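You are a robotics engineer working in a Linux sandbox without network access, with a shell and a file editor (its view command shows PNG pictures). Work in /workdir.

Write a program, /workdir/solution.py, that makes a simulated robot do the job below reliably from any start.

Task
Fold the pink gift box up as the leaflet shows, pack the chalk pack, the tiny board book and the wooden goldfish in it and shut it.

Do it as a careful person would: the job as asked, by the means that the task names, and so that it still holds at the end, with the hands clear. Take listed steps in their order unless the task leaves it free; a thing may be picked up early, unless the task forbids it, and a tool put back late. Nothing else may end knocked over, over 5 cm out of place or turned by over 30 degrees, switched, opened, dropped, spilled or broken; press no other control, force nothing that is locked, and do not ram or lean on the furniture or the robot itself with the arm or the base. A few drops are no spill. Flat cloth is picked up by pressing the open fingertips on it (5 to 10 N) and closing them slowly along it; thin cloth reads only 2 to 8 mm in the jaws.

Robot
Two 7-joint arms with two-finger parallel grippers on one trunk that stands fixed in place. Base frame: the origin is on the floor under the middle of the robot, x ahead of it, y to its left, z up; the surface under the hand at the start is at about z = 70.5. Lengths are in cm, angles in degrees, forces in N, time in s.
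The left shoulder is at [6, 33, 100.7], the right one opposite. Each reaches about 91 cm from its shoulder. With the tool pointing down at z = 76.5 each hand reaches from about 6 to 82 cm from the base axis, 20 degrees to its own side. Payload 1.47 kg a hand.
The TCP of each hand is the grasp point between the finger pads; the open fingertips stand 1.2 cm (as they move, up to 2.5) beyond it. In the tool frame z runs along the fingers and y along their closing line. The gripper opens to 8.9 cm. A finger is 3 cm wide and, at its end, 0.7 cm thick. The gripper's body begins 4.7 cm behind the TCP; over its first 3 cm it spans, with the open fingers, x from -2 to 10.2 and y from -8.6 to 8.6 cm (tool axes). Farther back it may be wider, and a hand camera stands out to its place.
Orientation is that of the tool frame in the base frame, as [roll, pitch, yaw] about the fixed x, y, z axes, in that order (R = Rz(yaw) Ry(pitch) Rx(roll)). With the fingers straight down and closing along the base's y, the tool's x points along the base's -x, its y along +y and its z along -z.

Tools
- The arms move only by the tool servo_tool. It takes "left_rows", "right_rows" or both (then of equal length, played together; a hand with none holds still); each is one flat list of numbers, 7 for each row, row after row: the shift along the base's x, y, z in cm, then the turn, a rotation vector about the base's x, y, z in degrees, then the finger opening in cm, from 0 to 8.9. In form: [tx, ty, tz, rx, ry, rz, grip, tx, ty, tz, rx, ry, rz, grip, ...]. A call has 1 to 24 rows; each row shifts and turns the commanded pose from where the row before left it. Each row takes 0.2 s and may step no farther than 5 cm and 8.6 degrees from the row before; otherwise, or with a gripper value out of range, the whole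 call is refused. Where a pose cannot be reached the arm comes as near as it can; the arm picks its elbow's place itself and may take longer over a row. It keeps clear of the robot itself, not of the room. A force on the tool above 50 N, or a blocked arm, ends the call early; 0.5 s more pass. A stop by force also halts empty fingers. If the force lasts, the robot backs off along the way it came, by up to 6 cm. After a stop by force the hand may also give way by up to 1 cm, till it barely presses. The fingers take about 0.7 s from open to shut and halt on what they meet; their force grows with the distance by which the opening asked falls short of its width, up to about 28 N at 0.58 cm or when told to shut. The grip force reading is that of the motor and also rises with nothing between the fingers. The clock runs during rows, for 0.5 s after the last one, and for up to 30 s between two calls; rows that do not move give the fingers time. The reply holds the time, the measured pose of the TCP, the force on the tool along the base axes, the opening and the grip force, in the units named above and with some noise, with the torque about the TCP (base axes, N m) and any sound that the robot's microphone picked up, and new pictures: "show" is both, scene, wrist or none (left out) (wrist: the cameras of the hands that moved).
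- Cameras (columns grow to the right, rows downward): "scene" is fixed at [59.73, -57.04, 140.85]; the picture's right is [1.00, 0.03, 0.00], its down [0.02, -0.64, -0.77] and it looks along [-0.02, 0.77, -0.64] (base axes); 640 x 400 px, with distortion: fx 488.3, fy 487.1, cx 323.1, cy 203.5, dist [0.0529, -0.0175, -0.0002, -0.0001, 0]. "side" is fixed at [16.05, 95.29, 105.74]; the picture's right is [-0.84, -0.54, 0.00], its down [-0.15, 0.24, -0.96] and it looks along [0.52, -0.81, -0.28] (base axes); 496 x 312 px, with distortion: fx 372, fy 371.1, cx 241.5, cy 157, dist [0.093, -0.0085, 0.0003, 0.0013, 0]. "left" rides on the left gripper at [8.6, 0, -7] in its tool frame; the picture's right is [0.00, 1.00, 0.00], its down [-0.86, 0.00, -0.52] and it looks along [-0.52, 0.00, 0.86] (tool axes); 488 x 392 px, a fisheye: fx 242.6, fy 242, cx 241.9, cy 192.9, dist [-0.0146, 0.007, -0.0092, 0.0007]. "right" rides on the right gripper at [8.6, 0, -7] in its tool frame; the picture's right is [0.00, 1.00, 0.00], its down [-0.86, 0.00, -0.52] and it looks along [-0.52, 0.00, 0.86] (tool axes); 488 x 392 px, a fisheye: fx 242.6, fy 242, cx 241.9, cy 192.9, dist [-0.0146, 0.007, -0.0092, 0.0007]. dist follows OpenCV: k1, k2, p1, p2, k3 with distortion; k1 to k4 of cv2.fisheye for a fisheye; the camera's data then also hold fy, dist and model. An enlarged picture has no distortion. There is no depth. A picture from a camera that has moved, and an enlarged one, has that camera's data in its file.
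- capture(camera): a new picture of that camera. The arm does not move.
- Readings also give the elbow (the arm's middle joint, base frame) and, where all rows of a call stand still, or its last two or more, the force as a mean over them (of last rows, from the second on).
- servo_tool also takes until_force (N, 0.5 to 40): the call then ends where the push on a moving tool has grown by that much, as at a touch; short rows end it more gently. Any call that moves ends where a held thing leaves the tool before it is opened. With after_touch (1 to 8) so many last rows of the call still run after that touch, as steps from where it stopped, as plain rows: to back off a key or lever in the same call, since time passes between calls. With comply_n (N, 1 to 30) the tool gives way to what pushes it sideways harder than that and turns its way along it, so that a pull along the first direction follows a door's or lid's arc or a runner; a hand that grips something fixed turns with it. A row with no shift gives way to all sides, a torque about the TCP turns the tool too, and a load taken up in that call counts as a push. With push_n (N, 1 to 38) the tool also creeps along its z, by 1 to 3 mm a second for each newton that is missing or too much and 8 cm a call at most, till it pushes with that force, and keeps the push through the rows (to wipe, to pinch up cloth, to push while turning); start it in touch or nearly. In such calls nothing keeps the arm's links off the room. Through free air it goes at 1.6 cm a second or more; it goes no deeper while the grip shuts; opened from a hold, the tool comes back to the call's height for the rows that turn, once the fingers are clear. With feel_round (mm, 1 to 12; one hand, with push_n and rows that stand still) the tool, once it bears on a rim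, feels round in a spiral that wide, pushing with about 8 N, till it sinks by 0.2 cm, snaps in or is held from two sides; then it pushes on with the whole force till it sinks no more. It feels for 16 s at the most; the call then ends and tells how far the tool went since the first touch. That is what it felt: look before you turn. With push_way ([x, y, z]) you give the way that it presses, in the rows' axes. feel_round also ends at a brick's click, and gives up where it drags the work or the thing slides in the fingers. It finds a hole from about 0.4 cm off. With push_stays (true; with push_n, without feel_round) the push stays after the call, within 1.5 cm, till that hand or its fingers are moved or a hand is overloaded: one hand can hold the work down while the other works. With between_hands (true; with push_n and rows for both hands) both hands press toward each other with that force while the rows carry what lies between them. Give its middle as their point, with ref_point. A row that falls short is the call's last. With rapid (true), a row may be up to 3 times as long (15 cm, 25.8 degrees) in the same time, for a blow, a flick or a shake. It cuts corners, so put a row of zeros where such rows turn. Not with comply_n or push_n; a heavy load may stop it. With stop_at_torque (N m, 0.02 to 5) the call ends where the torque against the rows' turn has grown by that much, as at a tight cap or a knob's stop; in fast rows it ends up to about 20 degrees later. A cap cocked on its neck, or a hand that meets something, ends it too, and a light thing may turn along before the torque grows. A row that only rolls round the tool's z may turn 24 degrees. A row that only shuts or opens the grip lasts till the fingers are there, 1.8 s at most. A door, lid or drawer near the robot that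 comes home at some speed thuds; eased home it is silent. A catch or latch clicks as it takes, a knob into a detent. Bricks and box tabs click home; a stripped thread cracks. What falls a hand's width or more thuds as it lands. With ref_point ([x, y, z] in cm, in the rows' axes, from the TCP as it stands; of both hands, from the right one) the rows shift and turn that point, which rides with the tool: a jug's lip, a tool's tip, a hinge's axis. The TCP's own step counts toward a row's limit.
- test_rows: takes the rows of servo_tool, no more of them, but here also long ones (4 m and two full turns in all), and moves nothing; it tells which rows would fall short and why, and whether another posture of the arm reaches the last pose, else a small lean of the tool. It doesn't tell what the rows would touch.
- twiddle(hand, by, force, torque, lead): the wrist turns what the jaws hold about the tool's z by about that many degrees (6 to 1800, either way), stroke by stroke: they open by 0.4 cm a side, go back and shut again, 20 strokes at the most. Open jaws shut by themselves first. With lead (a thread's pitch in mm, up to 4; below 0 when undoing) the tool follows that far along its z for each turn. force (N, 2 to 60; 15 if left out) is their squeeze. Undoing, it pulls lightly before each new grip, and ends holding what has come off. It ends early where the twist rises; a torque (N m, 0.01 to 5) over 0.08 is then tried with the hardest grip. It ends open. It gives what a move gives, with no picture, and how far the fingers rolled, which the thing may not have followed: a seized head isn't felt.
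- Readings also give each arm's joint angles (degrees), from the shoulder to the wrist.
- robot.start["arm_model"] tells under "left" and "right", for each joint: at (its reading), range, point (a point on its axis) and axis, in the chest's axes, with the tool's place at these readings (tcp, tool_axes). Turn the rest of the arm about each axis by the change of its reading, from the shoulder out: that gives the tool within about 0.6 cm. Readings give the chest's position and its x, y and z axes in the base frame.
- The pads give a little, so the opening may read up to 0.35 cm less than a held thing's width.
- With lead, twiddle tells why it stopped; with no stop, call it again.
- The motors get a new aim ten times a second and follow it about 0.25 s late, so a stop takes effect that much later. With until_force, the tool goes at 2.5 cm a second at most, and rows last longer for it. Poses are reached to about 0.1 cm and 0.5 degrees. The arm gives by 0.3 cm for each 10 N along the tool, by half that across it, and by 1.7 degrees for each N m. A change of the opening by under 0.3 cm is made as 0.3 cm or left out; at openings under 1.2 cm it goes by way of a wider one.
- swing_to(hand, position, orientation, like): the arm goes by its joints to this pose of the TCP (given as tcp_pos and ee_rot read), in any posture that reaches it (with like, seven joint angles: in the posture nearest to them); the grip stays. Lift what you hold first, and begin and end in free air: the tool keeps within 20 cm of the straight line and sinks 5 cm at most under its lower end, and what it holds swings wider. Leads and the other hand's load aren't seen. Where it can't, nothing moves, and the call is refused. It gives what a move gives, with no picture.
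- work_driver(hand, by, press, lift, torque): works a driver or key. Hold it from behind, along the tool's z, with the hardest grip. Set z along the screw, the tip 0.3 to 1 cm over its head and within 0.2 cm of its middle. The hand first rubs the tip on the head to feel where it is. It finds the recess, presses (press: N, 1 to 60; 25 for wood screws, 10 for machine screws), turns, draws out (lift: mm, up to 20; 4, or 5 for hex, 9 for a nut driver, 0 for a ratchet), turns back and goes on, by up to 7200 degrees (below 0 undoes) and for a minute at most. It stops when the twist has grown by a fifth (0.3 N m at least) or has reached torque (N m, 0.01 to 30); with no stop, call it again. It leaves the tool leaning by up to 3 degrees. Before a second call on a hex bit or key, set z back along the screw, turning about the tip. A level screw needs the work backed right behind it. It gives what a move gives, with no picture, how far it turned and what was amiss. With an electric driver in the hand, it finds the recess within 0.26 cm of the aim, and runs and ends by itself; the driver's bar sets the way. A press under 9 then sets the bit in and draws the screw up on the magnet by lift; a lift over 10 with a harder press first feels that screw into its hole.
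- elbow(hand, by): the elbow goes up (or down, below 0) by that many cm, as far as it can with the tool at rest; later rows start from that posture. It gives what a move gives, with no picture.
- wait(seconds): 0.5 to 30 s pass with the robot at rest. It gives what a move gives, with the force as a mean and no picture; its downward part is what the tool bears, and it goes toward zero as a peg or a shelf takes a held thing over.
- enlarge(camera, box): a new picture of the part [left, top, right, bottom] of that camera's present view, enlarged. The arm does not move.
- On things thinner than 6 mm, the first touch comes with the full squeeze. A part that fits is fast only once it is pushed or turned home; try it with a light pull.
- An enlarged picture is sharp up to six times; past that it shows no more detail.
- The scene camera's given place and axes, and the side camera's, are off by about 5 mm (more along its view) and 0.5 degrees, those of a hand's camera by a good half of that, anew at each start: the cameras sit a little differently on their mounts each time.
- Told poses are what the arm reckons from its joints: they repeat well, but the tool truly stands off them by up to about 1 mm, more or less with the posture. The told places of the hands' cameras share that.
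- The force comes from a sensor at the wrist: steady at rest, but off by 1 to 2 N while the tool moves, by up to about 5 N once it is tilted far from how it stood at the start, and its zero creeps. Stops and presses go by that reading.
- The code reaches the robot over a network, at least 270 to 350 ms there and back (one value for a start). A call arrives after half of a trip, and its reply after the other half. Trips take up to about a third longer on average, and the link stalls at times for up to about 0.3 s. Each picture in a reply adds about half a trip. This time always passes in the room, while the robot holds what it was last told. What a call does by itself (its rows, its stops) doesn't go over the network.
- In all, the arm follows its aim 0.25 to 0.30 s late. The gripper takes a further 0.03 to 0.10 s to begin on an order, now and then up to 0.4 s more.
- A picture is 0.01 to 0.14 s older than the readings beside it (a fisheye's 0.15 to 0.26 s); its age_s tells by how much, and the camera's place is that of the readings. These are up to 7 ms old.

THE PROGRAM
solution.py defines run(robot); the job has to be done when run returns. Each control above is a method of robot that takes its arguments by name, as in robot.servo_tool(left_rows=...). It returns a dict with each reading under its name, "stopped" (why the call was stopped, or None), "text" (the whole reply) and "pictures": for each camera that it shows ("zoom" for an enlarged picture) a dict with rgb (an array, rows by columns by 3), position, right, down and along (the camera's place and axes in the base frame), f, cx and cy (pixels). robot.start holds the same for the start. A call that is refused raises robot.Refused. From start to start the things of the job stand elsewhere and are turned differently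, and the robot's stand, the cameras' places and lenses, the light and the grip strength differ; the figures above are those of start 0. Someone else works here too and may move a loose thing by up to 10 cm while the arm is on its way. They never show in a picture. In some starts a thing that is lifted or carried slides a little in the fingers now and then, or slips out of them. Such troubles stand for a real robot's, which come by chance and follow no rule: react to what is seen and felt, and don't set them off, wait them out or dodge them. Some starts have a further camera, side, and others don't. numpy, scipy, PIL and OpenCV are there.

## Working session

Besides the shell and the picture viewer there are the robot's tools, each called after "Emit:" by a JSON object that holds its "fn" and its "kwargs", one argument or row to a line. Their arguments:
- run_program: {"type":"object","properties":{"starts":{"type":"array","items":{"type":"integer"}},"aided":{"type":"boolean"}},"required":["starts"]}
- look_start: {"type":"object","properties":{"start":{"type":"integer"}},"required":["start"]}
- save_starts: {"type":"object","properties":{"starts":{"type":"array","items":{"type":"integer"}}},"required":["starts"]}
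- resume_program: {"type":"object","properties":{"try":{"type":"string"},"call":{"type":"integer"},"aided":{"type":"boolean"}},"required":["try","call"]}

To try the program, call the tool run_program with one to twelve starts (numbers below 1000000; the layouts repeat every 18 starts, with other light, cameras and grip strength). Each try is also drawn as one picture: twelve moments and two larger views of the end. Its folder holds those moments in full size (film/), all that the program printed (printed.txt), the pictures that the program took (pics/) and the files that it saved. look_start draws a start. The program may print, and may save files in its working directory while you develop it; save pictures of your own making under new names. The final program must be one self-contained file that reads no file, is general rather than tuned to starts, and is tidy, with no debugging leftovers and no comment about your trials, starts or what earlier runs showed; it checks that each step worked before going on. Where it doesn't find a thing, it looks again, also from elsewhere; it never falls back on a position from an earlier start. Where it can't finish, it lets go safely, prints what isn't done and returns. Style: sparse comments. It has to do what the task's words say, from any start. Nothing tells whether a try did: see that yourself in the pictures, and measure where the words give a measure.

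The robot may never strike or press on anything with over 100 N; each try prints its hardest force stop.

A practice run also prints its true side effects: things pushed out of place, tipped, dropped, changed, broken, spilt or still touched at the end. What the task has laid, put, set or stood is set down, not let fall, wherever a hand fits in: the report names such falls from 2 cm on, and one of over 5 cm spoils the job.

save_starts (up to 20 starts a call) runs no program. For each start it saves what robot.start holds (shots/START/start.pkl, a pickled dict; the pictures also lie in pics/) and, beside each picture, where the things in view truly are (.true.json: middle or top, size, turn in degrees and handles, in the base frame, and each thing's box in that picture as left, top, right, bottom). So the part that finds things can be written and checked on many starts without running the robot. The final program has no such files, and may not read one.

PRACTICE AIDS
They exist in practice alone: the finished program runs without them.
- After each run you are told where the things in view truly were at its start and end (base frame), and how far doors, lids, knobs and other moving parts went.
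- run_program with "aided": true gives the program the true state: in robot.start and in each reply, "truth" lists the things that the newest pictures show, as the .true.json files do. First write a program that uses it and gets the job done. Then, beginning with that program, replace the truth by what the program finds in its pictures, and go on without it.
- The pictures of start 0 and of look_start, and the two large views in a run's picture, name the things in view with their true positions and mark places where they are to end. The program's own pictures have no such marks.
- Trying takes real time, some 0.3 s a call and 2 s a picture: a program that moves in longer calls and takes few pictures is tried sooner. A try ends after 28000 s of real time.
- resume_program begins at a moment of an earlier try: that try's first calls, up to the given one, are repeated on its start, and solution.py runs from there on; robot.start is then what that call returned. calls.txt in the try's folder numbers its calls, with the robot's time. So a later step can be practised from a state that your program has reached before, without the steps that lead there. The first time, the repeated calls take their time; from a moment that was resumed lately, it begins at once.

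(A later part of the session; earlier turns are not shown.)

```bash
cd /workdir; sed -n '/# bend the flap 0/,$p' runs/067_start0/trace.txt | sed 's/ q\[[^]]*\]//g' | cut -c1-210
```

```text
# bend the flap 0 n 324 t 895.0
     325 t901 bend_flap/steady/clamp/pinch:1082 R17 [-5.86 -8.41  9.24] F[0 0 0] w3.44   | rbe=90 | d [ 0.1 -0.   0.3]
     327 t905 bend_flap/steady/clamp/pinch:1082 R5 [-0.67 -8.48  4.57] F[1 0 0] w3.44 {'until_force': 8}  | rbe=90 | d [ 0.1 -0.   0.3]
     329 t909 bend_flap/steady/clamp/pinch:1087 R9 [-0.67 -8.47  4.49] F[0 0 0] w0.96   | rbe=90 | d [ 0.1 -0.   0.1]
     331 t911 bend_flap/steady/clamp/now_holding/look/views:980 L2 [-5.01  8.83 27.84] F[0 0 0] w8.88 R0 [-0.66 -8.48  4.49] F[0 0 0] w0.96   | rbe=90 | d [ 0.1 -0.   0.1]
 look 40 n 333 [48.  21.8 -2. ] d [ 0.1 -0.1 -0.6] lw=94 rbe=84(90) err [ 0.04 -0.07 -0.68]  0.3s
     334 t914 bend_flap/steady/press:1102 R7 [-0.62 -8.34  4.48] F[-1 -2  8] w0.96 {'push_n': 9}  |  | d [0.1 0.2 0.9]
     336 t919 bend_flap/pinch:1082 L14 [ 4.79 11.87 21.22] F[1 0 2] w6.00 R0 [-0.58 -8.23  4.46] F[-1 -1  9] w0.96   | lw=92 | d [0.1 0.3 0.5]
     338 t923 bend_flap/pinch:1082 L5 [ 4.84  4.83 20.36] F[0 0 2] w6.00 R0 [-0.57 -8.19  4.44] F[-1 -1  8] w0.96 {'until_force': 8}  | lw=92 | d [0.1 0.3 0.5]
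     340 t929 bend_flap/pinch:1087 L14 [ 4.8   4.55 20.29] F[0 0 2] w0.28 R0 [-0.55 -8.17  4.45] F[-1 -1  9] w0.96   | lw=92 | d [0.2 0.3 0.2]
     342 t935 look/views:980 L24 [ 1.16  4.54 16.02] F[-1  1  5] w0.32 R0 [-0.49 -8.14  4.45] F[0 0 9] w0.96   
     343 t941 look/views:980 L24 [ 0.93 19.06 19.52] F[1 0 2] w2.00 R0 [-0.48 -8.18  4.45] F[ 0 -1  9] w0.96   
     344 t945 look/views:980 L17 [-5.14  8.97 27.86] F[0 0 0] w8.88 R0 [-0.48 -8.19  4.44] F[ 0 -1  9] w0.96   
 look 41 n 345 [48.3 22.  -2.3] d [ 0.3  0.2 -0.3] flap=51(49) lid=5(5) err [ 0.13 -0.12 -0.8 ]  0.7s
   swing 346 look:1049 left [ 59  14 -46   3 -28 -18  23]
     346 t949 look:1049 L0 [-5.54  8.76 27.81] F[0 0 0] w8.88 R0 [-0.72 -8.38  4.41] F[ 0 -1  9] w0.96   
     347 t950 look:1049 L2 [-5.55  8.76 27.85] F[0 1 0] w8.88 R0 [-0.72 -8.38  4.41] F[ 0 -1  9] w0.96   
# tuck the flap in 0 n 347 t 949.9
  plan FOR_SHUTTING -1 [49.75 20.   12.  ] lack [0.] [0.] 0.5s
     348 t952 tuck/back_up/bring/ease:1109 R3 [-0.74 -8.42  4.41] F[2 1 3] w0.96   |  | d [-0.2  0.1  1. ]
     350 t954 tuck/back_up/bring/take_along:1201 L3 [-9.5   3.27 27.44] F[0 0 0] w8.88 R0 [-0.81 -8.46  4.41] F[1 1 4] w0.96   |  | d [-0.2  0.   1. ]
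     352 t957 tuck/back_up/bring/look/views:980 L8 [-9.36  7.75 27.44] F[0 0 0] w8.88 R8 [-0.92 -8.22  4.4 ] F[0 0 5] w0.96   |  | d [-0.5  0.2  1.1]
 look 42 n 354 [49.3 20.  12.5] d [-0.4  0.   0.5]  err [ 0.   -0.17 -0.7 ]  0.3s
     355 t965 tuck/back_up/look/views:980 L24 [-8.86  7.71 27.44] F[0 0 0] w8.88 R24 [-9.17 -9.26 27.18] F[0 0 0] w8.56   | lfe=90 lw=91 | d [-0.   0.2  0.6]
     357 t967 tuck/back_up/look/views:980 L3 [-8.87  7.7  27.44] F[0 0 0] w8.88 R3 [-9.55 -7.76 27.16] F[0 1 0] w8.88   | lfe=90 lw=91 | d [-0.   0.2  0.9]
 look 43 n 359 [49.3 20.1 13.2] d [0.  0.1 0.7] lw=94(91) rbe=84 err [ 0.04 -0.11 -0.25]  0.4s
     360 t974 tuck/back_up/now_holding/look/views:980 L24 [11.9   4.28  7.36] F[0 0 2] w0.00 R24 [-9.73 -7.7  27.2 ] F[0 1 0] w8.88   | lbe=90 rbe=90 | d [-0.   0.1 -0. ]
     362 t977 tuck/back_up/now_holding/look/views:980 L7 [ 6.93 -0.06  4.38] F[0 0 1] w0.00 R7 [-9.73 -7.7  27.2 ] F[0 1 0] w8.88   | lbe=90 rbe=90 | d [-0.   0.   0.5]
 look 44 n 364 [49.3 20.2 14.4] d [-0.1  0.1  1.2] lbe=86(90) rbe=84(90) rfe=92 err [-0.03  0.1   0.7 ]  0.2s
     365 t984 look/views:980 L0 [ 6.99 -0.31  4.37] F[0 0 2] w0.00 R24 [ 4.35 -1.11 17.13] F[-1  1  2] w6.92   
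     366 t990 look/views:980 L0 [ 7.06 -0.23  4.45] F[3 1 2] w0.00 R24 [-0.3  -1.01 11.71] F[-5 -2  6] w4.92   
     367 t995 look/views:980 L0 [ 7.27 -0.22  4.44] F[6 1 1] w0.00 R24 [-2.07 -0.83  7.13] F[-7  0  4] w5.76   
     368 t1001 look/views:980 L0 [ 6.93 -0.32  4.38] F[0 0 1] w0.00 R24 [-4.16 -1.06 14.12] F[0 1 0] w7.44   
     369 t1004 look/views:980 L0 [ 6.92 -0.33  4.37] F[0 0 1] w0.00 R10 [-9.4  -7.75 27.41] F[-1  0  0] w8.88   
 look 45 n 370 [48.  19.8 15. ] d [-1.2 -0.4  0.6] flap=54 lid=48(46) err [-0.47 -0.11  0.33]  1.0s
# tuck the flap in 1 n 370 t 1004.0
  plan FOR_SHUTTING -1 [49.75 20.   12.  ] lack [0.] [0.] 0.7s
     371 t1010 tuck/back_up/bring/clamp/holds/let_go:1124 L12 [10.3  18.94 12.07] F[0 0 1] w0.00   | flap=56 lfe=90 | d [ 0.5  0.1 -0.3]
     373 t1018 tuck/back_up/bring/clamp/pinch:1082 L18 [-5.8   8.6   9.36] F[0 0 0] w3.60   | flap=56 lfe=90 | d [ 0.5  0.1 -0.3]
     375 t1022 tuck/back_up/bring/clamp/pinch:1082 L5 [-1.9   8.51  5.86] F[0 1 2] w3.60 {'until_force': 8} STOP | flap=63 lfe=90 | d [ 1.   0.1 -0.6]
tuck the flap in: the fingers meet something on their way in
     377 t1026 retreat:1138 L11 [-7.75  8.39 25.95] F[0 0 0] w3.60   
     378 t1027 retreat:1138 R2 [-8.16 -7.56 27.41] F[0 0 0] w8.88   
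     379 t1028 look/views:980 L2 [-7.75  8.39 25.93] F[0 0 0] w3.60 R2 [-8.16 -7.56 27.41] F[0 0 0] w8.88   
 look 46 n 380 [48.6 19.9 14.9] d [ 0.6  0.1 -0.1] lbe=86 rbe=84 rfe=92(90) err [-0.19 -0.07  0.16]  0.4s
# tuck the flap in 2 n 380 t 1028.5
  plan FOR_SHUTTING -1 [49.75 20.   12.  ] lack [0.] [0.] 0.8s
   ! 381 tuck/back_up/bring/clamp/pinch:1082 ['left hand out of reach, approached as far as the arm can: row 4 (row 4: joint 4 at its end (1 is at the shoulder); short by 1.4 cm']
     381 t1032 tuck/back_up/bring/clamp/pinch:1082 L11 [-6.47 16.26 22.58] F[0 0 0] w3.60   | lbe=90 | d [ 0.2  0.1 -0.3]
tuck the flap in: the left hand can't reach
     383 t1036 retreat:1138 L10 [-12.33  16.19  39.27] F[0 0 0] w3.60   
   swing 384 retreat:1142 left [-58   1  15   6  39 -35 -38]
     384 t1038 retreat:1142 L0 [-12.27  16.2   39.26] F[0 0 0] w3.60 R0 [-8.76 -7.56 27.4 ] F[0 0 0] w8.88   
     385 t1040 retreat:1142 L2 [-12.28  16.19  39.27] F[0 0 0] w3.60   
     386 t1041 retreat:1138 R2 [-8.76 -7.56 27.41] F[0 0 0] w8.88   
     387 t1045 look/views:980 L16 [-9.45  7.69 27.41] F[0 0 0] w8.84 R16 [-8.75 -7.56 27.41] F[0 0 0] w8.88   
 look 47 n 388 [48.7 19.9 14.6] d [ 0.1 -0.  -0.3]  err [-0.08 -0.1  -0.37]  0.4s
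# tuck the flap in 3 n 388 t 1044.9
  plan FOR_SHUTTING 1 [ 52.75  34.   -36.  ] lack [0.] [0.] 1.8s
   ! 389 tuck/back_up/bring/clamp/pinch:1082 ["left hand out of reach, approached as far as the arm can: row 12 (row 12: the arm would meet the robot's body; short by 1.8 cm and"]
     389 t1052 tuck/back_up/bring/clamp/pinch:1082 L20 [-6.01 18.52 17.85] F[0 0 0] w4.28   | lbe=90 | d [0.1 0.1 0.1]
tuck the flap in: the left hand can't reach
   ! 391 retreat:1138 ['left hand out of reach, approached as far as the arm can: row 5 (row 5: joint 4 at its end (1 is at the shoulder); short by 2.1 cm']
     391 t1055 retreat:1138 L13 [-7.56 18.45 19.66] F[0 1 0] w6.76   
     392 t1056 retreat:1138 R2 [-8.8  -7.56 27.4 ] F[0 0 0] w8.88   
     393 t1060 look/views:980 L14 [-9.45  7.72 27.37] F[0 0 0] w8.68 R14 [-8.81 -7.56 27.4 ] F[0 0 0] w8.88   
 look 48 n 394 [48.7 19.9 14.6] d [-0.  -0.  -0.1]  err [-0.11 -0.11 -0.43]  0.4s
   swing 395 look:1049 left [-61  24  46   3  55 -14 -46]
     395 t1063 look:1049 L0 [-9.42  7.7  27.36] F[0 1 0] w8.68 R0 [-8.78 -7.56 27.4 ] F[0 0 0] w8.88   
     396 t1064 look:1049 L2 [-9.41  7.75 27.37] F[0 1 0] w8.68   
exit
END n 396 t 1064.3
```

```bash
cd /workdir; sed -n '/# tuck the flap in 0/,$p' runs/067_start10/trace.txt | sed 's/ q\[[^]]*\]//g' | cut -c1-210
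```

```text
# tuck the flap in 0 n 344 t 931.0
  plan FOR_SHUTTING 1 [ 55.75  14.   -18.  ] lack [0.] [0.] 0.5s
     345 t934 tuck/back_up/bring/ease:1109 R3 [-0.65 -8.48  4.42] F[1 0 4] w0.96   |  | d [-0.1  0.   1. ]
     347 t937 tuck/back_up/bring/take_along:1201 L5 [ 0.25  7.8  27.92] F[0 0 0] w8.87 R0 [-0.74 -8.53  4.46] F[ 0 -1  4] w0.96   |  | d [-0.2  0.   0.7]
     349 t941 tuck/back_up/bring/look/views:980 L10 [-5.16  8.85 27.91] F[0 0 0] w8.87 R10 [-0.97 -8.46  4.41] F[-2  1  5] w0.96   |  | d [-0.5  0.2  1.6]
 look 41 n 351 [ 55.4  14.2 -17.2] d [-0.4  0.2  0.8]  err [ 0.08 -0.03 -0.53]  0.2s
     352 t948 tuck/back_up/look/views:980 L24 [-4.61  8.87 27.91] F[1 0 0] w8.87 R24 [ -4.43 -11.62  27.07] F[0 0 0] w8.87   | lt=90 lw=93 | d [-0.1  0.   0.6]
 look 42 n 354 [ 55.4  14.2 -17.1] d [0.  0.  0.1] lt=96(90) lw=96(93) err [ 0.09 -0.01 -0.54]  0.2s
     355 t956 tuck/back_up/now_holding/look/views:980 L24 [-4.62  8.85 27.91] F[0 0 0] w8.87 R24 [8.81 0.01 4.38] F[ 0 -1  0] w0.00   | lbe=90 rbe=90 | d [-0.1  0.   0.4]
     357 t958 tuck/back_up/now_holding/look/views:980 L3 [-4.61  8.85 27.9 ] F[0 0 0] w8.87 R3 [ 6.83 -0.    4.35] F[ 0 -1  0] w0.00   | lbe=90 rbe=90 | d [-0.1  0.  -0. ]
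 look 43 n 359 [ 55.4  14.2 -17.2] d [-0.  -0.  -0.2] lbe=86(90) lt=96(90) err [ 0.07 -0.04 -0.15]  0.2s
     360 t965 look/views:980 L24 [ 3.92  1.1  16.54] F[-1  0  4] w7.05 R0 [6.83 0.06 4.36] F[ 0 -1  0] w0.00   
     361 t970 look/views:980 L24 [-0.79  0.97 10.35] F[-2  1  4] w5.57 R0 [6.86 0.04 4.37] F[ 1 -1  0] w0.00   
     362 t976 look/views:980 L24 [-2.4   0.87  7.3 ] F[ 1 -1  4] w6.99 R0 [6.81 0.05 4.34] F[ 0 -1  0] w0.00   
     363 t982 look/views:980 L24 [-4.34  2.13 27.21] F[0 0 0] w8.09 R0 [6.85 0.05 4.35] F[ 0 -1  0] w0.00   
     364 t984 look/views:980 L5 [-5.19  8.76 27.85] F[0 0 0] w8.87 R0 [6.83 0.08 4.35] F[ 0 -1  0] w0.00   
 look 44 n 365 [ 54.3  14.6 -18.5] d [-1.1  0.4 -1.2] flap=98 lt=96(90) lid=80(77) err [-0.2  -0.04 -0.13]  0.6s
# shut the lid 0 n 365 t 983.6
  plan FOR_SHUTTING 1 [ 55.75  14.   -18.  ] lack [0.] [0.] 0.5s
     366 t989 press_lid/back_up/bring/clamp/holds/let_go:1124 R12 [  9.99 -18.99  12.05] F[ 0 -1  0] w0.00   | rfe=90 | d [0.2 0.  0.1]
     368 t994 press_lid/back_up/bring/clamp/pinch:1082 L22 [-5.82  8.55  9.29] F[0 0 0] w3.45   | flap=100 | d [0.2 0.  0.6]
     370 t998 press_lid/back_up/bring/clamp/pinch:1082 L5 [-2.1   8.55  5.92] F[0 0 0] w3.45 {'until_force': 8} STOP | flap=92 lid=88 | d [ 2.6 -1.3 -9.3]
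shut the lid: the fingers meet something on their way in
     372 t1002 retreat:1138 L11 [-7.98  8.54 25.99] F[0 0 0] w3.45   
   swing 373 retreat:1142 left [-32  -5  24  22 -97  17  99]
     373 t1005 retreat:1142 L0 [-8.01  8.47 26.04] F[0 0 0] w3.45 R0 [  9.99 -18.99  12.07] F[ 0 -1  0] w0.00   
     374 t1006 retreat:1142 L2 [-7.99  8.47 26.06] F[0 0 0] w3.45   
     375 t1009 retreat:1138 R9 [ 14.08 -24.55  26.05] F[ 0 -1  1] w0.00   
     376 t1013 look/go_to_look:993 L18 [-5.21  8.93 27.77] F[0 0 0] w8.87   
     377 t1017 look/views:980 L17 [-5.11  9.   27.77] F[1 0 0] w8.87 R17 [ -4.27 -11.38  27.45] F[0 0 0] w8.87   
 look 45 n 378 [ 56.8  13.4 -27.9] d [ 2.5 -1.1 -9.4] flap=98(92) lbe=86 lt=96(90) lid=89(88) err [-0.12  0.12 -0.06]  0.9s
     379 t1021 look/views:980 L4 [-5.15  8.84 27.83] F[0 0 0] w8.87 R4 [ -5.11 -12.06  27.44] F[ 1 -1  0] w8.87   
 look 46 n 380 [ 56.7  13.4 -27.8] d [-0.   0.   0.1] lt=96(90) err [-0.16  0.13 -0.17]  0.5s
END n 380 t 1020.9
```

```bash
cd /workdir; sed -n '/# fold the right ears 0/,/# lock the left wall 1/p' runs/067_start16/trace.txt | cut -c1-250 | grep -v "press:1102"; cat runs/067_start7/log.txt | cut -c1-170
```

```text
# fold the right ears 0 n 77 t 251.3
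  plan FOR_EARS -1 [ 43.75  24.   -12.  ] lack [0.] [0.] 0.6s
     78 t257 fold_ears/steady/bring/clamp/holds/let_go:1124 R10 [  0.2  -18.99   9.86] F[0 0 0] w0.00 q[36,24,-13,117,62,52,-36]   
     79 t260 fold_ears/steady/bring/clamp/pinch:1082 L11 [-5.34  7.81  9.47] F[1 0 1] w5.52 q[-44,-23,43,164,67,49,50]   
     80 t264 fold_ears/steady/bring/clamp/pinch:1082 L5 [-5.41  4.28  3.43] F[0 0 1] w5.52 q[-41,1,51,160,79,26,40] {'until_force': 8}  
     81 t268 fold_ears/steady/bring/clamp/pinch:1087 L13 [-5.43  4.15  3.21] F[0 0 1] w0.28 q[-41,1,51,160,79,26,40]   
     82 t272 fold_ears/steady/bring/clamp/now_holding/look/views:980 L0 [-5.43  4.16  3.21] F[0 0 1] w0.28 R15 [-9.42 -7.72 27.5 ] F[ 0  1 -1] w8.88 q[57,-4,-4,122,9,45,121]   
 look 11 n 83 [43.2 19.2 15.3] d [ 0.1 -0.1  0. ] back=83(83) front=90(90) err [ 0.11 -0.02  0.26]  0.4s
     84 t275 fold_ears/steady/bring/take_along:1201 L0 [-5.52  4.27  3.21] F[0 0 2] w0.28 R2 [-7.26 -3.61 27.45] F[0 0 0] w8.88 q[57,5,-3,112,10,47,120]   
     85 t278 fold_ears/steady/bring/look/views:980 L12 [-5.43  4.3   3.23] F[0 0 1] w0.28 q[-50,13,40,147,32,39,40] R12 [ -4.3  -11.38  27.46] F[ 0  0 -1] w8.88 q[57,5,-3,112,10,47,120]   
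 look 12 n 86 [ 43.8  24.  -12.1] d [ 0.  -0.  -0.1]  err [ 0.05 -0.11  0.21]  0.5s
     88 t288 look/views:980 L0 [-5.42  4.28  3.2 ] F[-2  0  7] w0.28 R24 [  5.98 -12.44   1.82] F[1 0 0] w0.00 q[37,37,0,114,97,36,-18]   
     89 t293 look/views:980 L0 [-5.26  4.46  3.17] F[-1  1  9] w0.32 R24 [ 3.35 -5.56  2.26] F[-1  2  0] w0.00 q[89,50,-35,100,173,7,-66]   
     90 t299 look/views:980 L0 [-5.27  4.45  3.17] F[0 1 8] w0.32 R24 [ -0.98 -19.01  12.03] F[ 0  2 -1] w0.00 q[91,9,-40,138,152,14,-61]   
     91 t305 look/views:980 L0 [-5.27  4.44  3.17] F[-1  2  8] w0.32 R24 [-1.79 -9.15  2.15] F[ 0  0 -2] w0.00 q[96,42,-40,121,151,28,-40]   
     92 t311 look/views:980 L0 [-5.27  4.45  3.17] F[-1  2  9] w0.28 R24 [ -3.   -12.     3.49] F[ 0  2 -1] w0.00 q[100,36,-42,128,155,28,-46]   
   ! 93 look/views:980 ['right hand out of reach, approached as far as the arm can: row 10 (row 10: joint 1 at its end (1 is at the shoulder); short by 0.5']
     93 t314 look/views:980 L0 [-5.29  4.38  3.16] F[0 2 9] w0.28 R14 [ -4.43 -15.44  25.87] F[ 0  1 -1] w6.40 q[175,-40,-93,100,127,-56,-26]   
fold the right ears: the right hand can't reach
     94 t316 retreat:1138 L0 [-5.29  4.38  3.16] F[-1  2  9] w0.28 R2 [ -4.55 -15.77  26.62] F[ 0  1 -1] w8.88 q[175,-40,-93,100,127,-56,-26]   
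   swing 95 retreat:1142 right [-122   32   93   33 -114   84  128]
     95 t320 retreat:1142 L0 [-5.29  4.37  3.15] F[-1  2  8] w0.28 R0 [ -4.54 -15.86  26.57] F[ 0  1 -1] w8.88   
     96 t322 retreat:1142 L0 [-5.29  4.37  3.15] F[-1  2  9] w0.28 R2 [ -4.57 -15.8   26.63] F[ 0  1 -1] w8.88 q[52,-8,1,133,14,28,102]   
     97 t323 retreat/let_go/ease:1109 L3 [-5.46  4.26  3.19] F[0 0 1] w0.28 q[-50,13,40,147,32,39,40]   
     98 t327 retreat:1138 L13 [-5.54 18.97 11.92] F[-1  0  1] w4.00 q[-58,10,29,128,19,64,37]   
     99 t330 look/go_to_look:993 L7 [-5.16  8.86 27.86] F[0 0 0] w8.88 q[-53,-34,33,138,36,77,72]   
     100 t332 look/views:980 L5 [-5.14  8.92 27.88] F[0 0 1] w8.88 q[-53,-33,33,138,36,77,72] R5 [ -4.29 -11.35  27.44] F[ 0  1 -1] w8.88 q[51,5,3,112,9,47,121]   
 look 13 n 101 [ 43.8  24.1 -12.2] d [ 0.1  0.1 -0.1] back=74 front=81(82) rbe=83(82) rfe=87(85) err [ 0.15  0.03 -0.29]  2.3s
# fold the left ears 0 n 101 t 331.6
     102 t338 fold_ears/steady/clamp/pinch:1082 R11 [-5.36 -7.76  9.45] F[ 0  0 -1] w4.84 q[59,23,2,122,53,10,112]   
     103 t342 fold_ears/steady/clamp/pinch:1082 R5 [-5.39 -4.28  3.45] F[ 0  1 -1] w4.84 q[58,36,6,112,60,6,105] {'until_force': 8}  
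     104 t347 fold_ears/steady/clamp/pinch:1087 R12 [-5.4  -4.21  3.28] F[ 0  1 -1] w0.28 q[58,36,6,112,60,6,105]   
     105 t348 fold_ears/steady/clamp/now_holding/look/views:980 L2 [-5.21  8.73 27.88] F[0 1 1] w8.88 q[-53,-33,33,138,36,77,72] R0 [-5.41 -4.21  3.29] F[ 0  1 -1] w0.28   
 look 14 n 106 [ 44.   23.9 -12.7] d [ 0.1 -0.2 -0.5] front=90(90) err [-0.    0.1  -0.37]  0.3s
     108 t357 look/views:980 L24 [ 8.81 11.33  1.04] F[-1  2  5] w0.00 q[-41,68,43,74,-9,87,4] R0 [-5.48 -3.82  3.24] F[-1 -3 10] w0.28   
     109 t363 look/views:980 L24 [2.5  7.75 2.74] F[1 4 1] w0.00 q[-90,55,63,144,-2,18,-25] R0 [-5.46 -3.81  3.18] F[-1 -1  8] w0.32   
     110 t369 look/views:980 L24 [ 2.83 12.72  3.85] F[0 0 1] w0.00 q[-88,55,62,130,-2,38,-22] R0 [-5.43 -3.82  3.16] F[-1 -4 11] w0.28   
     111 t374 look/views:980 L24 [-4.46 12.17  2.01] F[-1  0  1] w0.00 q[-96,52,60,138,-5,40,-26] R0 [-5.39 -3.78  3.12] F[0 0 9] w0.32   
     112 t380 look/views:980 L24 [-2.1   6.39  2.1 ] F[0 1 1] w0.00 q[-82,51,58,134,-2,44,-15] R0 [-5.45 -3.78  3.08] F[-1 -2 10] w0.32   
     113 t386 look/views:980 L24 [-4.91 12.5  27.07] F[-1  0  0] w7.08 q[-152,30,137,136,4,65,77] R0 [-5.42 -3.75  3.03] F[-1 -1  9] w0.32   
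     114 t388 look/views:980 L5 [-5.16  8.9  27.75] F[0 0 0] w8.88 q[-150,35,144,141,-3,63,107] R0 [-5.43 -3.75  3.02] F[-1 -1  9] w0.32   
 look 15 n 115 [ 44.1  24.  -12.3] d [0.1 0.1 0.5] back=75(75) lbe=87(86) lfe=88(86) err [ 0.03 -0.04 -0.25]  6.3s
   swing 116 look:1049 left [ 138  -62 -144   -1   22    3  -20]
     116 t399 look:1049 L0 [-5.19  8.86 27.73] F[0 0 0] w8.88 R0 [-5.58 -3.79  2.99] F[-1  1  7] w0.28   
     117 t400 look:1049 L2 [-5.17  8.86 27.75] F[0 0 1] w8.88 q[-13,-27,0,140,20,66,87] R0 [-5.58 -3.79  2.98] F[-1  0  8] w0.32   
# square the lid 0 n 117 t 400.5
     118 t403 square_lid/pinch:1082 L8 [ 4.69  3.29 22.44] F[-1  0  0] w7.00 q[-6,-10,14,133,4,50,84] R0 [-5.62 -3.78  2.98] F[-1 -1 10] w0.32   | lw=62 | d [-0.   0.   0.3]
     120 t408 square_lid/pinch:1082 L5 [ 5.57  3.25 15.41] F[0 0 0] w7.00 q[-6,-2,14,137,2,38,86] R0 [-5.62 -3.77  2.94] F[-1 -1 10] w0.32 {'until_force': 8}  | lw=62 | d [-0.   0.   0.3]
     122 t413 square_lid/pinch:1087 L16 [ 5.62  3.26 14.84] F[0 0 0] w0.28 q[-6,-2,14,137,2,37,86] R0 [-5.58 -3.77  2.89] F[-1  0  8] w0.28   | lw=62 | d [-0.   0.   0.2]
     124 t419 look/views:980 L24 [ 6.46  3.32 15.02] F[1 0 3] w0.32 q[-4,12,14,117,-4,62,90] R0 [-5.6  -3.74  2.83] F[0 1 8] w0.32   
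     125 t424 look/views:980 L20 [-5.18  8.9  27.86] F[-1  0  1] w8.88 q[-14,-27,1,140,20,67,87] R0 [-5.58 -3.76  2.76] F[0 1 9] w0.32   
 look 16 n 126 [ 44.1  24.  -12. ] d [-0.   0.   0.3] back=84(84) lid=-2(2) err [ 0.03 -0.04 -0.25] NET []  5.4s
# raise the left wall 0 n 126 t 424.5
  plan FOR_SIDE 1 [ 48.75  24.   -12.  ] lack [0.] [0.] 0.8s
     127 t433 raise_side/steady/bring/ease:1109 R3 [-5.6  -3.84  2.7 ] F[0 3 4] w0.28 q[56,37,8,112,62,4,103]   |  | d [ 0.  -0.1 -0.5]
     129 t435 raise_side/steady/bring/take_along:1201 L3 [-0.52  9.92 27.8 ] F[0 0 1] w8.88 q[-13,-18,2,132,20,65,88] R0 [-5.62 -3.88  2.68] F[0 0 6] w0.28   |  | d [ 0.  -0.2 -0.3]
     131 t438 raise_side/steady/bring/look/views:980 L4 [-5.12  8.96 27.78] F[0 0 1] w8.88 q[-13,-18,2,132,20,65,88] R4 [-5.79 -3.92  2.68] F[-2  1  6] w0.28 q[55,40,3,106,57,10,104]   | back=79 | d [-0.2 -0.1 -0.3]
 look 17 n 133 [ 48.5  23.9 -12.3] d [-0.2 -0.1 -0.3] back=84(79) err [0.25 0.1  0.31] NET []  5.5s
     136 t449 raise_side/ease:1109 R3 [-5.43 -3.85  2.62] F[-1  0  5] w0.28 q[55,40,3,106,57,10,104]   |  | d [ 0.1 -0.1 -0. ]
     138 t452 raise_side/enter:966 R4 [-5.47 -4.22  3.37] F[ 0  1 -1] w0.28 q[48,39,12,108,65,6,94]   | front=87 ro=3 | d [ 0.1 -0.3  0.1]
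     140 t458 raise_side:1342 L24 [-1.56 18.89  2.83] F[0 0 1] w4.96 q[-25,37,-1,106,32,68,-59] R0 [-5.47 -4.27  3.35] F[ 0  1 -1] w0.28   | front=87 ro=3 | d [ 0.1 -0.4  0.2]
     142 t460 raise_side:1342 L3 [-1.5  17.41  2.23] F[0 1 1] w4.96 q[-24,36,-1,108,33,65,-59] R0 [-5.4  -4.32  3.35] F[ 0  0 -1] w0.28   | front=87 lo=2 ro=3 | d [ 0.1 -0.4 -0.1]
     148 t472 look/views:980 L24 [-1.52  8.79 10.47] F[0 1 0] w4.96 q[-21,13,3,130,46,57,-59] R0 [-5.34 -3.84  2.56] F[-1 -1  8] w0.28   
     149 t478 look/views:980 L24 [-1.53  7.21 11.63] F[0 1 1] w4.96 q[-21,8,4,135,51,54,-61] R0 [-5.29 -3.86  2.51] F[-1 -3  8] w0.28   
     150 t484 look/views:980 L24 [-4.36 11.09 27.67] F[0 0 0] w8.48 q[-19,-14,3,129,23,67,70] R0 [-5.27 -3.79  2.45] F[ 0 -1  8] w0.28   
     151 t486 look/views:980 L4 [-5.24  8.85 27.8 ] F[-1  0  0] w8.88 q[-19,-18,7,133,22,65,86] R0 [-5.28 -3.78  2.43] F[ 0 -1  8] w0.28   
 look 18 n 152 [ 48.8  23.6 -12.9] d [ 0.3 -0.3 -0.6] back=69(70) li=18 lo=47 lt=30 err [-0.04 -0.08 -0.63]  7.7s
# lock the left wall 0 n 152 t 485.9
     153 t500 lock_side:1363 L24 [ 1.11 17.23  5.09] F[0 1 0] w2.37 q[-17,24,-11,133,87,53,-100] R0 [-5.54 -3.59  2.26] F[0 1 8] w0.28   | li=15 lw=54 | d [0.  0.2 0.7]
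     155 t507 lock_side:1363 L24 [1.51 7.37 6.11] F[0 2 2] w4.48 q[-4,12,-2,144,110,32,-113] R0 [-5.57 -3.56  2.18] F[0 1 9] w0.28   | lbe=100 lfe=90 li=33 lo=90 lt=61 lw=57 | d [0.  0.2 0.6]
     157 t513 lock_side:1363 L22 [1.67 7.77 3.4 ] F[-3 -9 10] w3.16 q[15,16,-12,141,150,20,-156] R0 [-5.54 -3.39  2.12] F[1 5 8] w0.28   | lbe=89 lfe=90 li=112 lo=90 lt=36 lw=57 | d [0.  0.3 0.6]
     159 t518 lock_side:1363 L15 [1.68 7.95 3.11] F[-8 -8 24] w2.72 q[15,17,-12,141,151,20,-157] R0 [-5.53 -3.38  2.1 ] F[1 4 9] w0.28 {'push_n': 26}  | lbe=89 lfe=90 li=114 lo=90 lt=41 lw=57 | d [0.  0.3 0.6]
     161 t520 lock_side:1365 L4 [1.67 7.95 3.1 ] F[-2 -6  9] w2.76 q[15,16,-12,141,150,20,-156] R0 [-5.54 -3.38  2.08] F[1 4 8] w0.28   | lbe=89 lfe=90 li=113 lo=90 lt=41 lw=57 | d [0.  0.3 0.6]
     163 t527 look/views:980 L24 [-4.49 14.27 26.28] F[0 0 0] w7.20 q[-18,-18,1,136,23,55,47] R0 [-5.79 -3.35  1.97] F[-2  4  8] w0.28   
     164 t530 look/views:980 L7 [-5.25  9.43 27.55] F[0 0 0] w8.88 q[-20,-16,8,131,22,66,84] R0 [-5.77 -3.36  1.94] F[-2  3  8] w0.28   
 look 19 n 165 [ 48.5  23.5 -12.3] d [-0.3 -0.2  0.7] li=66(67) lo=46 lt=28 err [-0.12 -0.54 -0.16]  8.9s
# lock the left wall 1 n 165 t 529.6
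calibrate 0.000 [ 59.46  21.83 -38.43] err [-0.04  0.13  0.07] [0.09 0.27 0.69 0.61 0.4  0.07] [-0.12 -0.18  0.43 -0.21  0.6  -0.01] 3.4s []
survey edge 41.0 tray [ 57.   -23.25  93.     0.59] things cm2 630.1875
  toy wooden goldfish n 2 [ 52.59 -16.88  93.37   6.84   3.36] ([52.5, -17.3, 71.9], 100)
# fold the front wall 0 n 5 t 16.4
  plan FOR_FRONT -1 [48.5 22.   0. ] lack [0.] [0.] 0.6s
 look 1 n 12 [ 59.6  21.7 -38.4] d [ 0.1 -0.1  0.1]  err [0.1  0.01 0.06]  0.1s
 look 2 n 17 [ 49.   23.6 -19.9] d [  0.5   1.6 -19.9]  err [-0.11  0.1   0.31]  0.3s
   swing 18 fold_front/bring/look:1049 right [ 53  -9 -60   0  22   1 -15]
  plan FOR_FRONT -1 [48.5 24.   6. ] lack [0.] [0.] 0.5s
 look 3 n 24 [ 48.3  23.9 -18.8] d [ -0.2  -0.1 -24.8]  err [0.02 0.13 0.06]  3.5s
  plan FOR_FRONT -1 [48.5 24.   6. ] lack [0.] [0.] 0.4s
 look 4 n 28 [ 48.   24.  -18.3] d [ -0.5   0.  -24.3]  err [0.02 0.2  0.07]  3.3s
  plan FOR_FRONT -1 [48.5 24.   6. ] lack [0.] [0.] 0.4s
 look 5 n 32 [ 48.   23.9 -17.9] d [ -0.5  -0.1 -23.9]  err [0.02 0.2  0.21]  3.4s
fold the front wall: the box doesn't go where it is needed
   ! 37 look/go_to_look:993 ['left hand out of reach, approached as far as the arm can: row 4 (row 4: the arm would meet the other arm; short by 0.8 cm and 7.0 ']
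fold the front wall: the left hand can't reach
   swing 39 retreat:1142 left [ -81  -72  108    6  -60  -35 -315]
 look 6 n 45 [ 48.   23.9 -18.2] d [ 0.   0.  -0.3]  err [0.05 0.2  0.08]  0.2s
# fold the front wall 2 n 45 t 115.5
  plan FOR_FRONT -1 [48.5 20.   6. ] lack [0.] [0.] 0.6s
 look 7 n 52 [ 48.   23.9 -17.9] d [-0.1  0.   0.3]  err [-0.01  0.24  0.2 ]  0.1s
 look 8 n 57 [ 48.1  21.9 -16.8] d [ -0.4   1.9 -22.8]  err [0.02 0.1  0.03]  4.5s
  plan FOR_FRONT -1 [48.5 20.   6. ] lack [0.] [0.] 0.5s
 look 9 n 60 [ 48.   20.9 -16.2] d [ -0.5   0.9 -22.2]  err [-0.12  0.09  0.37]  0.4s
  plan FOR_FRONT -1 [47.5 20.   6. ] lack [0.] [0.] 0.6s
 look 10 n 64 [ 47.9  20.7 -16.2] d [  0.4   0.7 -22.2]  err [-0.14  0.12  0.1 ]  0.4s
  plan FOR_FRONT -1 [47.5 20.   6. ] lack [0.] [0.] 0.5s
 look 11 n 68 [ 47.8  20.7 -16.3] d [  0.3   0.7 -22.3]  err [-0.03  0.2   0.13]  0.4s
fold the front wall: the box doesn't go where it is needed
   ! 73 look/go_to_look:993 ['left hand out of reach, approached as far as the arm can: row 5 (row 5: joint 7 at its end (1 is at the shoulder); short by 0.7 cm']
fold the front wall: the left hand can't reach
   swing 75 retreat:1142 left [ -67  -91  118    7  -76  -56 -310]
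 look 12 n 81 [ 47.7  20.7 -16.4] d [-0.1 -0.  -0.1]  err [ 0.01  0.19 -0.07]  0.2s
exit
END n 81 t 204.1
```

```bash
cd /workdir; for d in 0 10; do grep -A13 "# lock the .* wall 0" runs/067_start$d/trace.txt | sed 's/ q\[[^]]*\]//g' | cut -c1-220 | grep -v "look:\|swing"; done
```

```text
# lock the left wall 0 n 153 t 462.8
     154 t470 lock_side:1363 L24 [ 1.02 16.89  5.21] F[ 0 -1  0] w2.52 R0 [-5.52 -4.04  3.08] F[-1 -1  8] w0.28   | li=23 lt=29 | d [-0.2  0.   0.3]
     156 t477 lock_side:1363 L24 [1.48 7.33 6.05] F[1 1 2] w4.44 R0 [-5.52 -4.03  3.08] F[-1 -1  8] w0.28   | lbe=90 lfe=90 li=40 lo=90 lt=55 | d [-0.2  0.1  0.4]
     158 t482 lock_side:1363 L22 [1.46 8.5  2.82] F[ 1  2 -1] w0.96 R0 [-5.53 -4.05  3.07] F[-2 -2  9] w0.28   | lbe=90 lfe=90 li=116 lo=90 lt=63 | d [-0.2  0.   0.5]
     160 t484 lock_side:1363 L15 [1.43 8.55 2.04] F[0 2 3] w0.92 R0 [-5.52 -4.05  3.07] F[-2 -2  9] w0.28 {'push_n': 26} STOP | lbe=90 lfe=90 li=116 lo=90 lt=63 | d [-0.2  0.   0.3]
     162 t488 lock_side:1363 L12 [1.62 8.53 1.79] F[-6 -2 21] w0.96 R0 [-5.47 -4.03  3.06] F[-1  0  9] w0.32 {'push_n': 26}  | lbe=90 lfe=90 li=104 lo=90 lt=76 | d [-0.1  0.   0. ]
     164 t490 lock_side:1365 L4 [1.64 8.56 1.75] F[-1 -1  8] w0.96 R0 [-5.46 -4.03  3.06] F[-1 -1  9] w0.32   | back=83 lbe=90 lfe=90 li=100 lo=90 lt=80 | d [-0.1  0.   0.1]
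   ! 166 look/views:980 ['heard: click, click']
     166 t497 look/views:980 L24 [-4.47 13.79 26.28] F[0 0 0] w7.20 R0 [-5.48 -4.03  3.06] F[-1 -1  9] w0.28   
     167 t499 look/views:980 L7 [-5.23  8.94 27.45] F[0 0 0] w8.84 R0 [-5.48 -4.02  3.06] F[-2 -1  9] w0.28   
 look 22 n 168 [50.9 36.   6.2] d [-0.  0.  0.] back=89(88) li=93(100) lo=89 lt=94 err [ 0.15 -0.1  -0.61]  1.4s
# lock the left wall 1 n 168 t 499.4
     169 t507 lock_side:1363 L24 [-1.15  8.42  6.03] F[0 0 0] w3.16 R0 [-5.46 -4.03  3.06] F[-2 -2  9] w0.28   | lbe=90 lt=79 | d [-0.2  0.1  0.6]
     171 t511 lock_side:1363 L8 [1.53 8.5  2.9 ] F[ 0  2 -1] w1.00 R0 [-5.45 -4.04  3.05] F[-1 -1  9] w0.28   | lbe=90 lt=79 | d [-0.1  0.1  0.2]
--
# lock the right wall 0 n 213 t 592.2
     214 t601 lock_side:1363 L0 [-5.38  3.92  3.18] F[-1 -1  9] w0.28 R24 [  1.54 -14.32   6.9 ] F[ 0 -1  0] w3.44   | ri=2 ro=53 rt=48 | d [ 0.  -0.   0.1]
     216 t607 lock_side:1363 L0 [-5.39  3.94  3.13] F[ 0 -1  8] w0.28 R24 [ 1.5  -6.94  4.62] F[ 1 -1  3] w4.28   | rbe=90 rfe=90 ri=20 ro=90 rt=100 | d [ 0.  -0.   0.1]
     218 t611 lock_side:1363 L0 [-5.42  3.97  3.12] F[ 0  0 10] w0.32 R15 [ 1.52 -8.44  2.88] F[1 1 0] w1.04   | rbe=90 ri=109 ro=90 rt=70 | d [ 0.  -0.   0.1]
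     220 t614 lock_side:1363 L0 [-5.41  4.01  3.12] F[0 1 9] w0.28 R15 [ 1.62 -8.38  1.91] F[-1 -5  8] w1.00 {'push_n': 26} STOP | rbe=90 ri=103 ro=90 rt=76 | d [0.  0.1 0.7]
   ! 222 lock_side:1363 ['heard: click, click']
     222 t617 lock_side:1363 L0 [-5.43  4.06  3.12] F[0 2 9] w0.28 R10 [ 1.57 -8.19  1.72] F[ -3 -10  19] w1.08 {'push_n': 26}  | rbe=90 rfe=90 ri=92 ro=90 rt=89 | d [0.  0.2 0.5]
     224 t619 lock_side:1365 L0 [-5.45  4.07  3.14] F[-1  2  9] w0.32 R4 [ 1.57 -8.23  1.7 ] F[-1 -6 14] w1.04   | rbe=90 rfe=90 ri=92 ro=90 rt=89 | d [0.  0.2 0.8]
     226 t626 look/views:980 L0 [-5.45  4.05  3.14] F[-1  2  8] w0.32 R24 [ -4.35 -11.61  26.34] F[0 0 0] w8.84   
 look 27 n 227 [ 49.9  36.3 -11.5] d [-0.1  0.1  0.4] ri=90(92) ro=89 rt=91 err [-0.14 -0.05 -0.34]  1.2s
# pack the chalk pack 0 n 227 t 626.4
  plan FOR_PACKING -1 [47.75 22.    0.  ] lack [0.] [0.] 1.1s
     228 t631 pack/bring/ease:1109 L3 [-5.34  3.89  3.13] F[0 1 3] w0.28   
     229 t634 pack/bring/take_along:1201 L0 [-5.39  3.73  3.13] F[ 0 -1  4] w0.28 R6 [ -4.19 -25.38  27.5 ] F[-1  0  0] w8.84   
# lock the left wall 0 n 148 t 448.6
     149 t456 lock_side:1363 L24 [ 1.1  17.03  5.1 ] F[1 0 0] w2.49 R0 [-5.35 -3.89  2.83] F[-1 -1  9] w0.29   |  | d [ 0.1 -0.1  0.4]
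     151 t462 lock_side:1363 L24 [1.55 7.27 5.99] F[0 0 1] w4.32 R0 [-5.35 -3.89  2.82] F[-1 -1  9] w0.29   | lbe=90 lfe=90 li=20 lo=90 lt=73 | d [ 0.1 -0.1  0.5]
     153 t468 lock_side:1363 L22 [1.54 8.45 2.82] F[ 0 -2 -2] w1.07 R0 [-5.33 -3.82  2.81] F[-2 -1  9] w0.29   | lbe=90 lfe=90 li=110 lo=90 lt=71 | d [ 0.1 -0.   0.3]
   ! 155 lock_side:1363 ['heard: click, click']
     155 t470 lock_side:1363 L15 [1.52 8.47 1.68] F[-3 -1 12] w0.99 R0 [-5.31 -3.79  2.8 ] F[0 0 9] w0.29 {'push_n': 26} STOP | back=88 lbe=90 lfe=90 li=90 lo=90 lt=91 | d [ 0.1 -0.   0.2]
     157 t474 lock_side:1363 L9 [1.47 8.48 1.59] F[-3 -1 19] w0.96 R0 [-5.31 -3.79  2.79] F[0 0 8] w0.29 {'push_n': 26}  | back=88 lbe=90 lfe=90 li=89 lo=90 lt=91 | d [ 0.1 -0.   0.2]
     159 t476 lock_side:1365 L4 [1.49 8.49 1.69] F[-1 -1  9] w0.96 R0 [-5.31 -3.79  2.8 ] F[0 0 9] w0.29   | back=88 lbe=90 lfe=90 li=89 lo=90 lt=91 | d [ 0.1 -0.   0.2]
     161 t483 look/views:980 L24 [-4.5  13.86 26.3 ] F[0 0 0] w7.28 R0 [-5.31 -3.78  2.79] F[-1  0  9] w0.29   
     162 t485 look/views:980 L7 [-5.22  9.03 27.5 ] F[1 0 0] w8.87 R0 [-5.31 -3.78  2.79] F[-1  0  9] w0.29   
 look 21 n 163 [54.  17.9  5.3] d [0.1 0.1 0.3] back=89(88) lfe=89(90) li=91(89) lo=88 lt=96(90) err [ 0.09  0.04 -0.22]  1.2s
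--
# lock the right wall 0 n 197 t 552.8
     198 t562 lock_side:1363 L0 [-5.6   3.93  3.15] F[-1  2  8] w0.29 R24 [  1.46 -14.73   6.67] F[0 0 0] w3.25   | ri=2 ro=51 rt=48 | d [-0.2 -0.2  0.7]
     200 t568 lock_side:1363 L0 [-5.6   3.93  3.15] F[-1  2 10] w0.32 R24 [ 1.59 -7.16  4.88] F[ 0 -3  4] w4.29   | rbe=90 rfe=90 ri=16 ro=90 rt=99 | d [-0.2 -0.2  0.7]
     202 t573 lock_side:1363 L0 [-5.62  3.93  3.14] F[0 2 8] w0.29 R16 [ 1.56 -8.61  2.89] F[ 1 -1  1] w1.25   | rbe=90 ri=106 ro=90 rt=70 | d [-0.2 -0.2  0.3]
     204 t578 lock_side:1363 L0 [-5.62  3.94  3.14] F[0 2 9] w0.29 R15 [ 1.64 -8.57  1.83] F[-6 -9 21] w1.19 {'push_n': 26}  | rbe=90 rfe=90 ri=107 ro=90 rt=70 | d [-0.2 -0.2  0.3]
     206 t580 lock_side:1365 L0 [-5.63  3.94  3.14] F[0 2 9] w0.29 R4 [ 1.64 -8.59  1.82] F[-1 -5 11] w1.25   | rbe=90 ri=107 ro=90 rt=70 | d [-0.2 -0.2  0.3]
     208 t587 look/views:980 L0 [-5.62  3.93  3.14] F[-1  2 10] w0.29 R24 [-7.29 -9.72 26.85] F[0 0 0] w8.87   
     209 t588 look/views:980 L0 [-5.62  3.93  3.14] F[-1  2  9] w0.29 R1 [-7.27 -9.76 26.85] F[0 0 0] w8.87   
 look 25 n 210 [54.1 17.9 -5.6] d [-0.2 -0.2  0.3] lt=96(90) rbe=87 ri=92(107) ro=89 rt=90 err [ 0.11  0.14 -0.57] NET ['right inner']  1.0s
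# lock the right wall 1 n 212 t 593.2
     213 t600 lock_side:1363 L0 [-5.46  4.07  3.16] F[0 1 9] w0.29 R24 [ 1.51 -8.6   2.88] F[-1 -1  0] w0.96   | rbe=90 ri=104 rt=76 | d [ 0.  -0.1  0. ]
```

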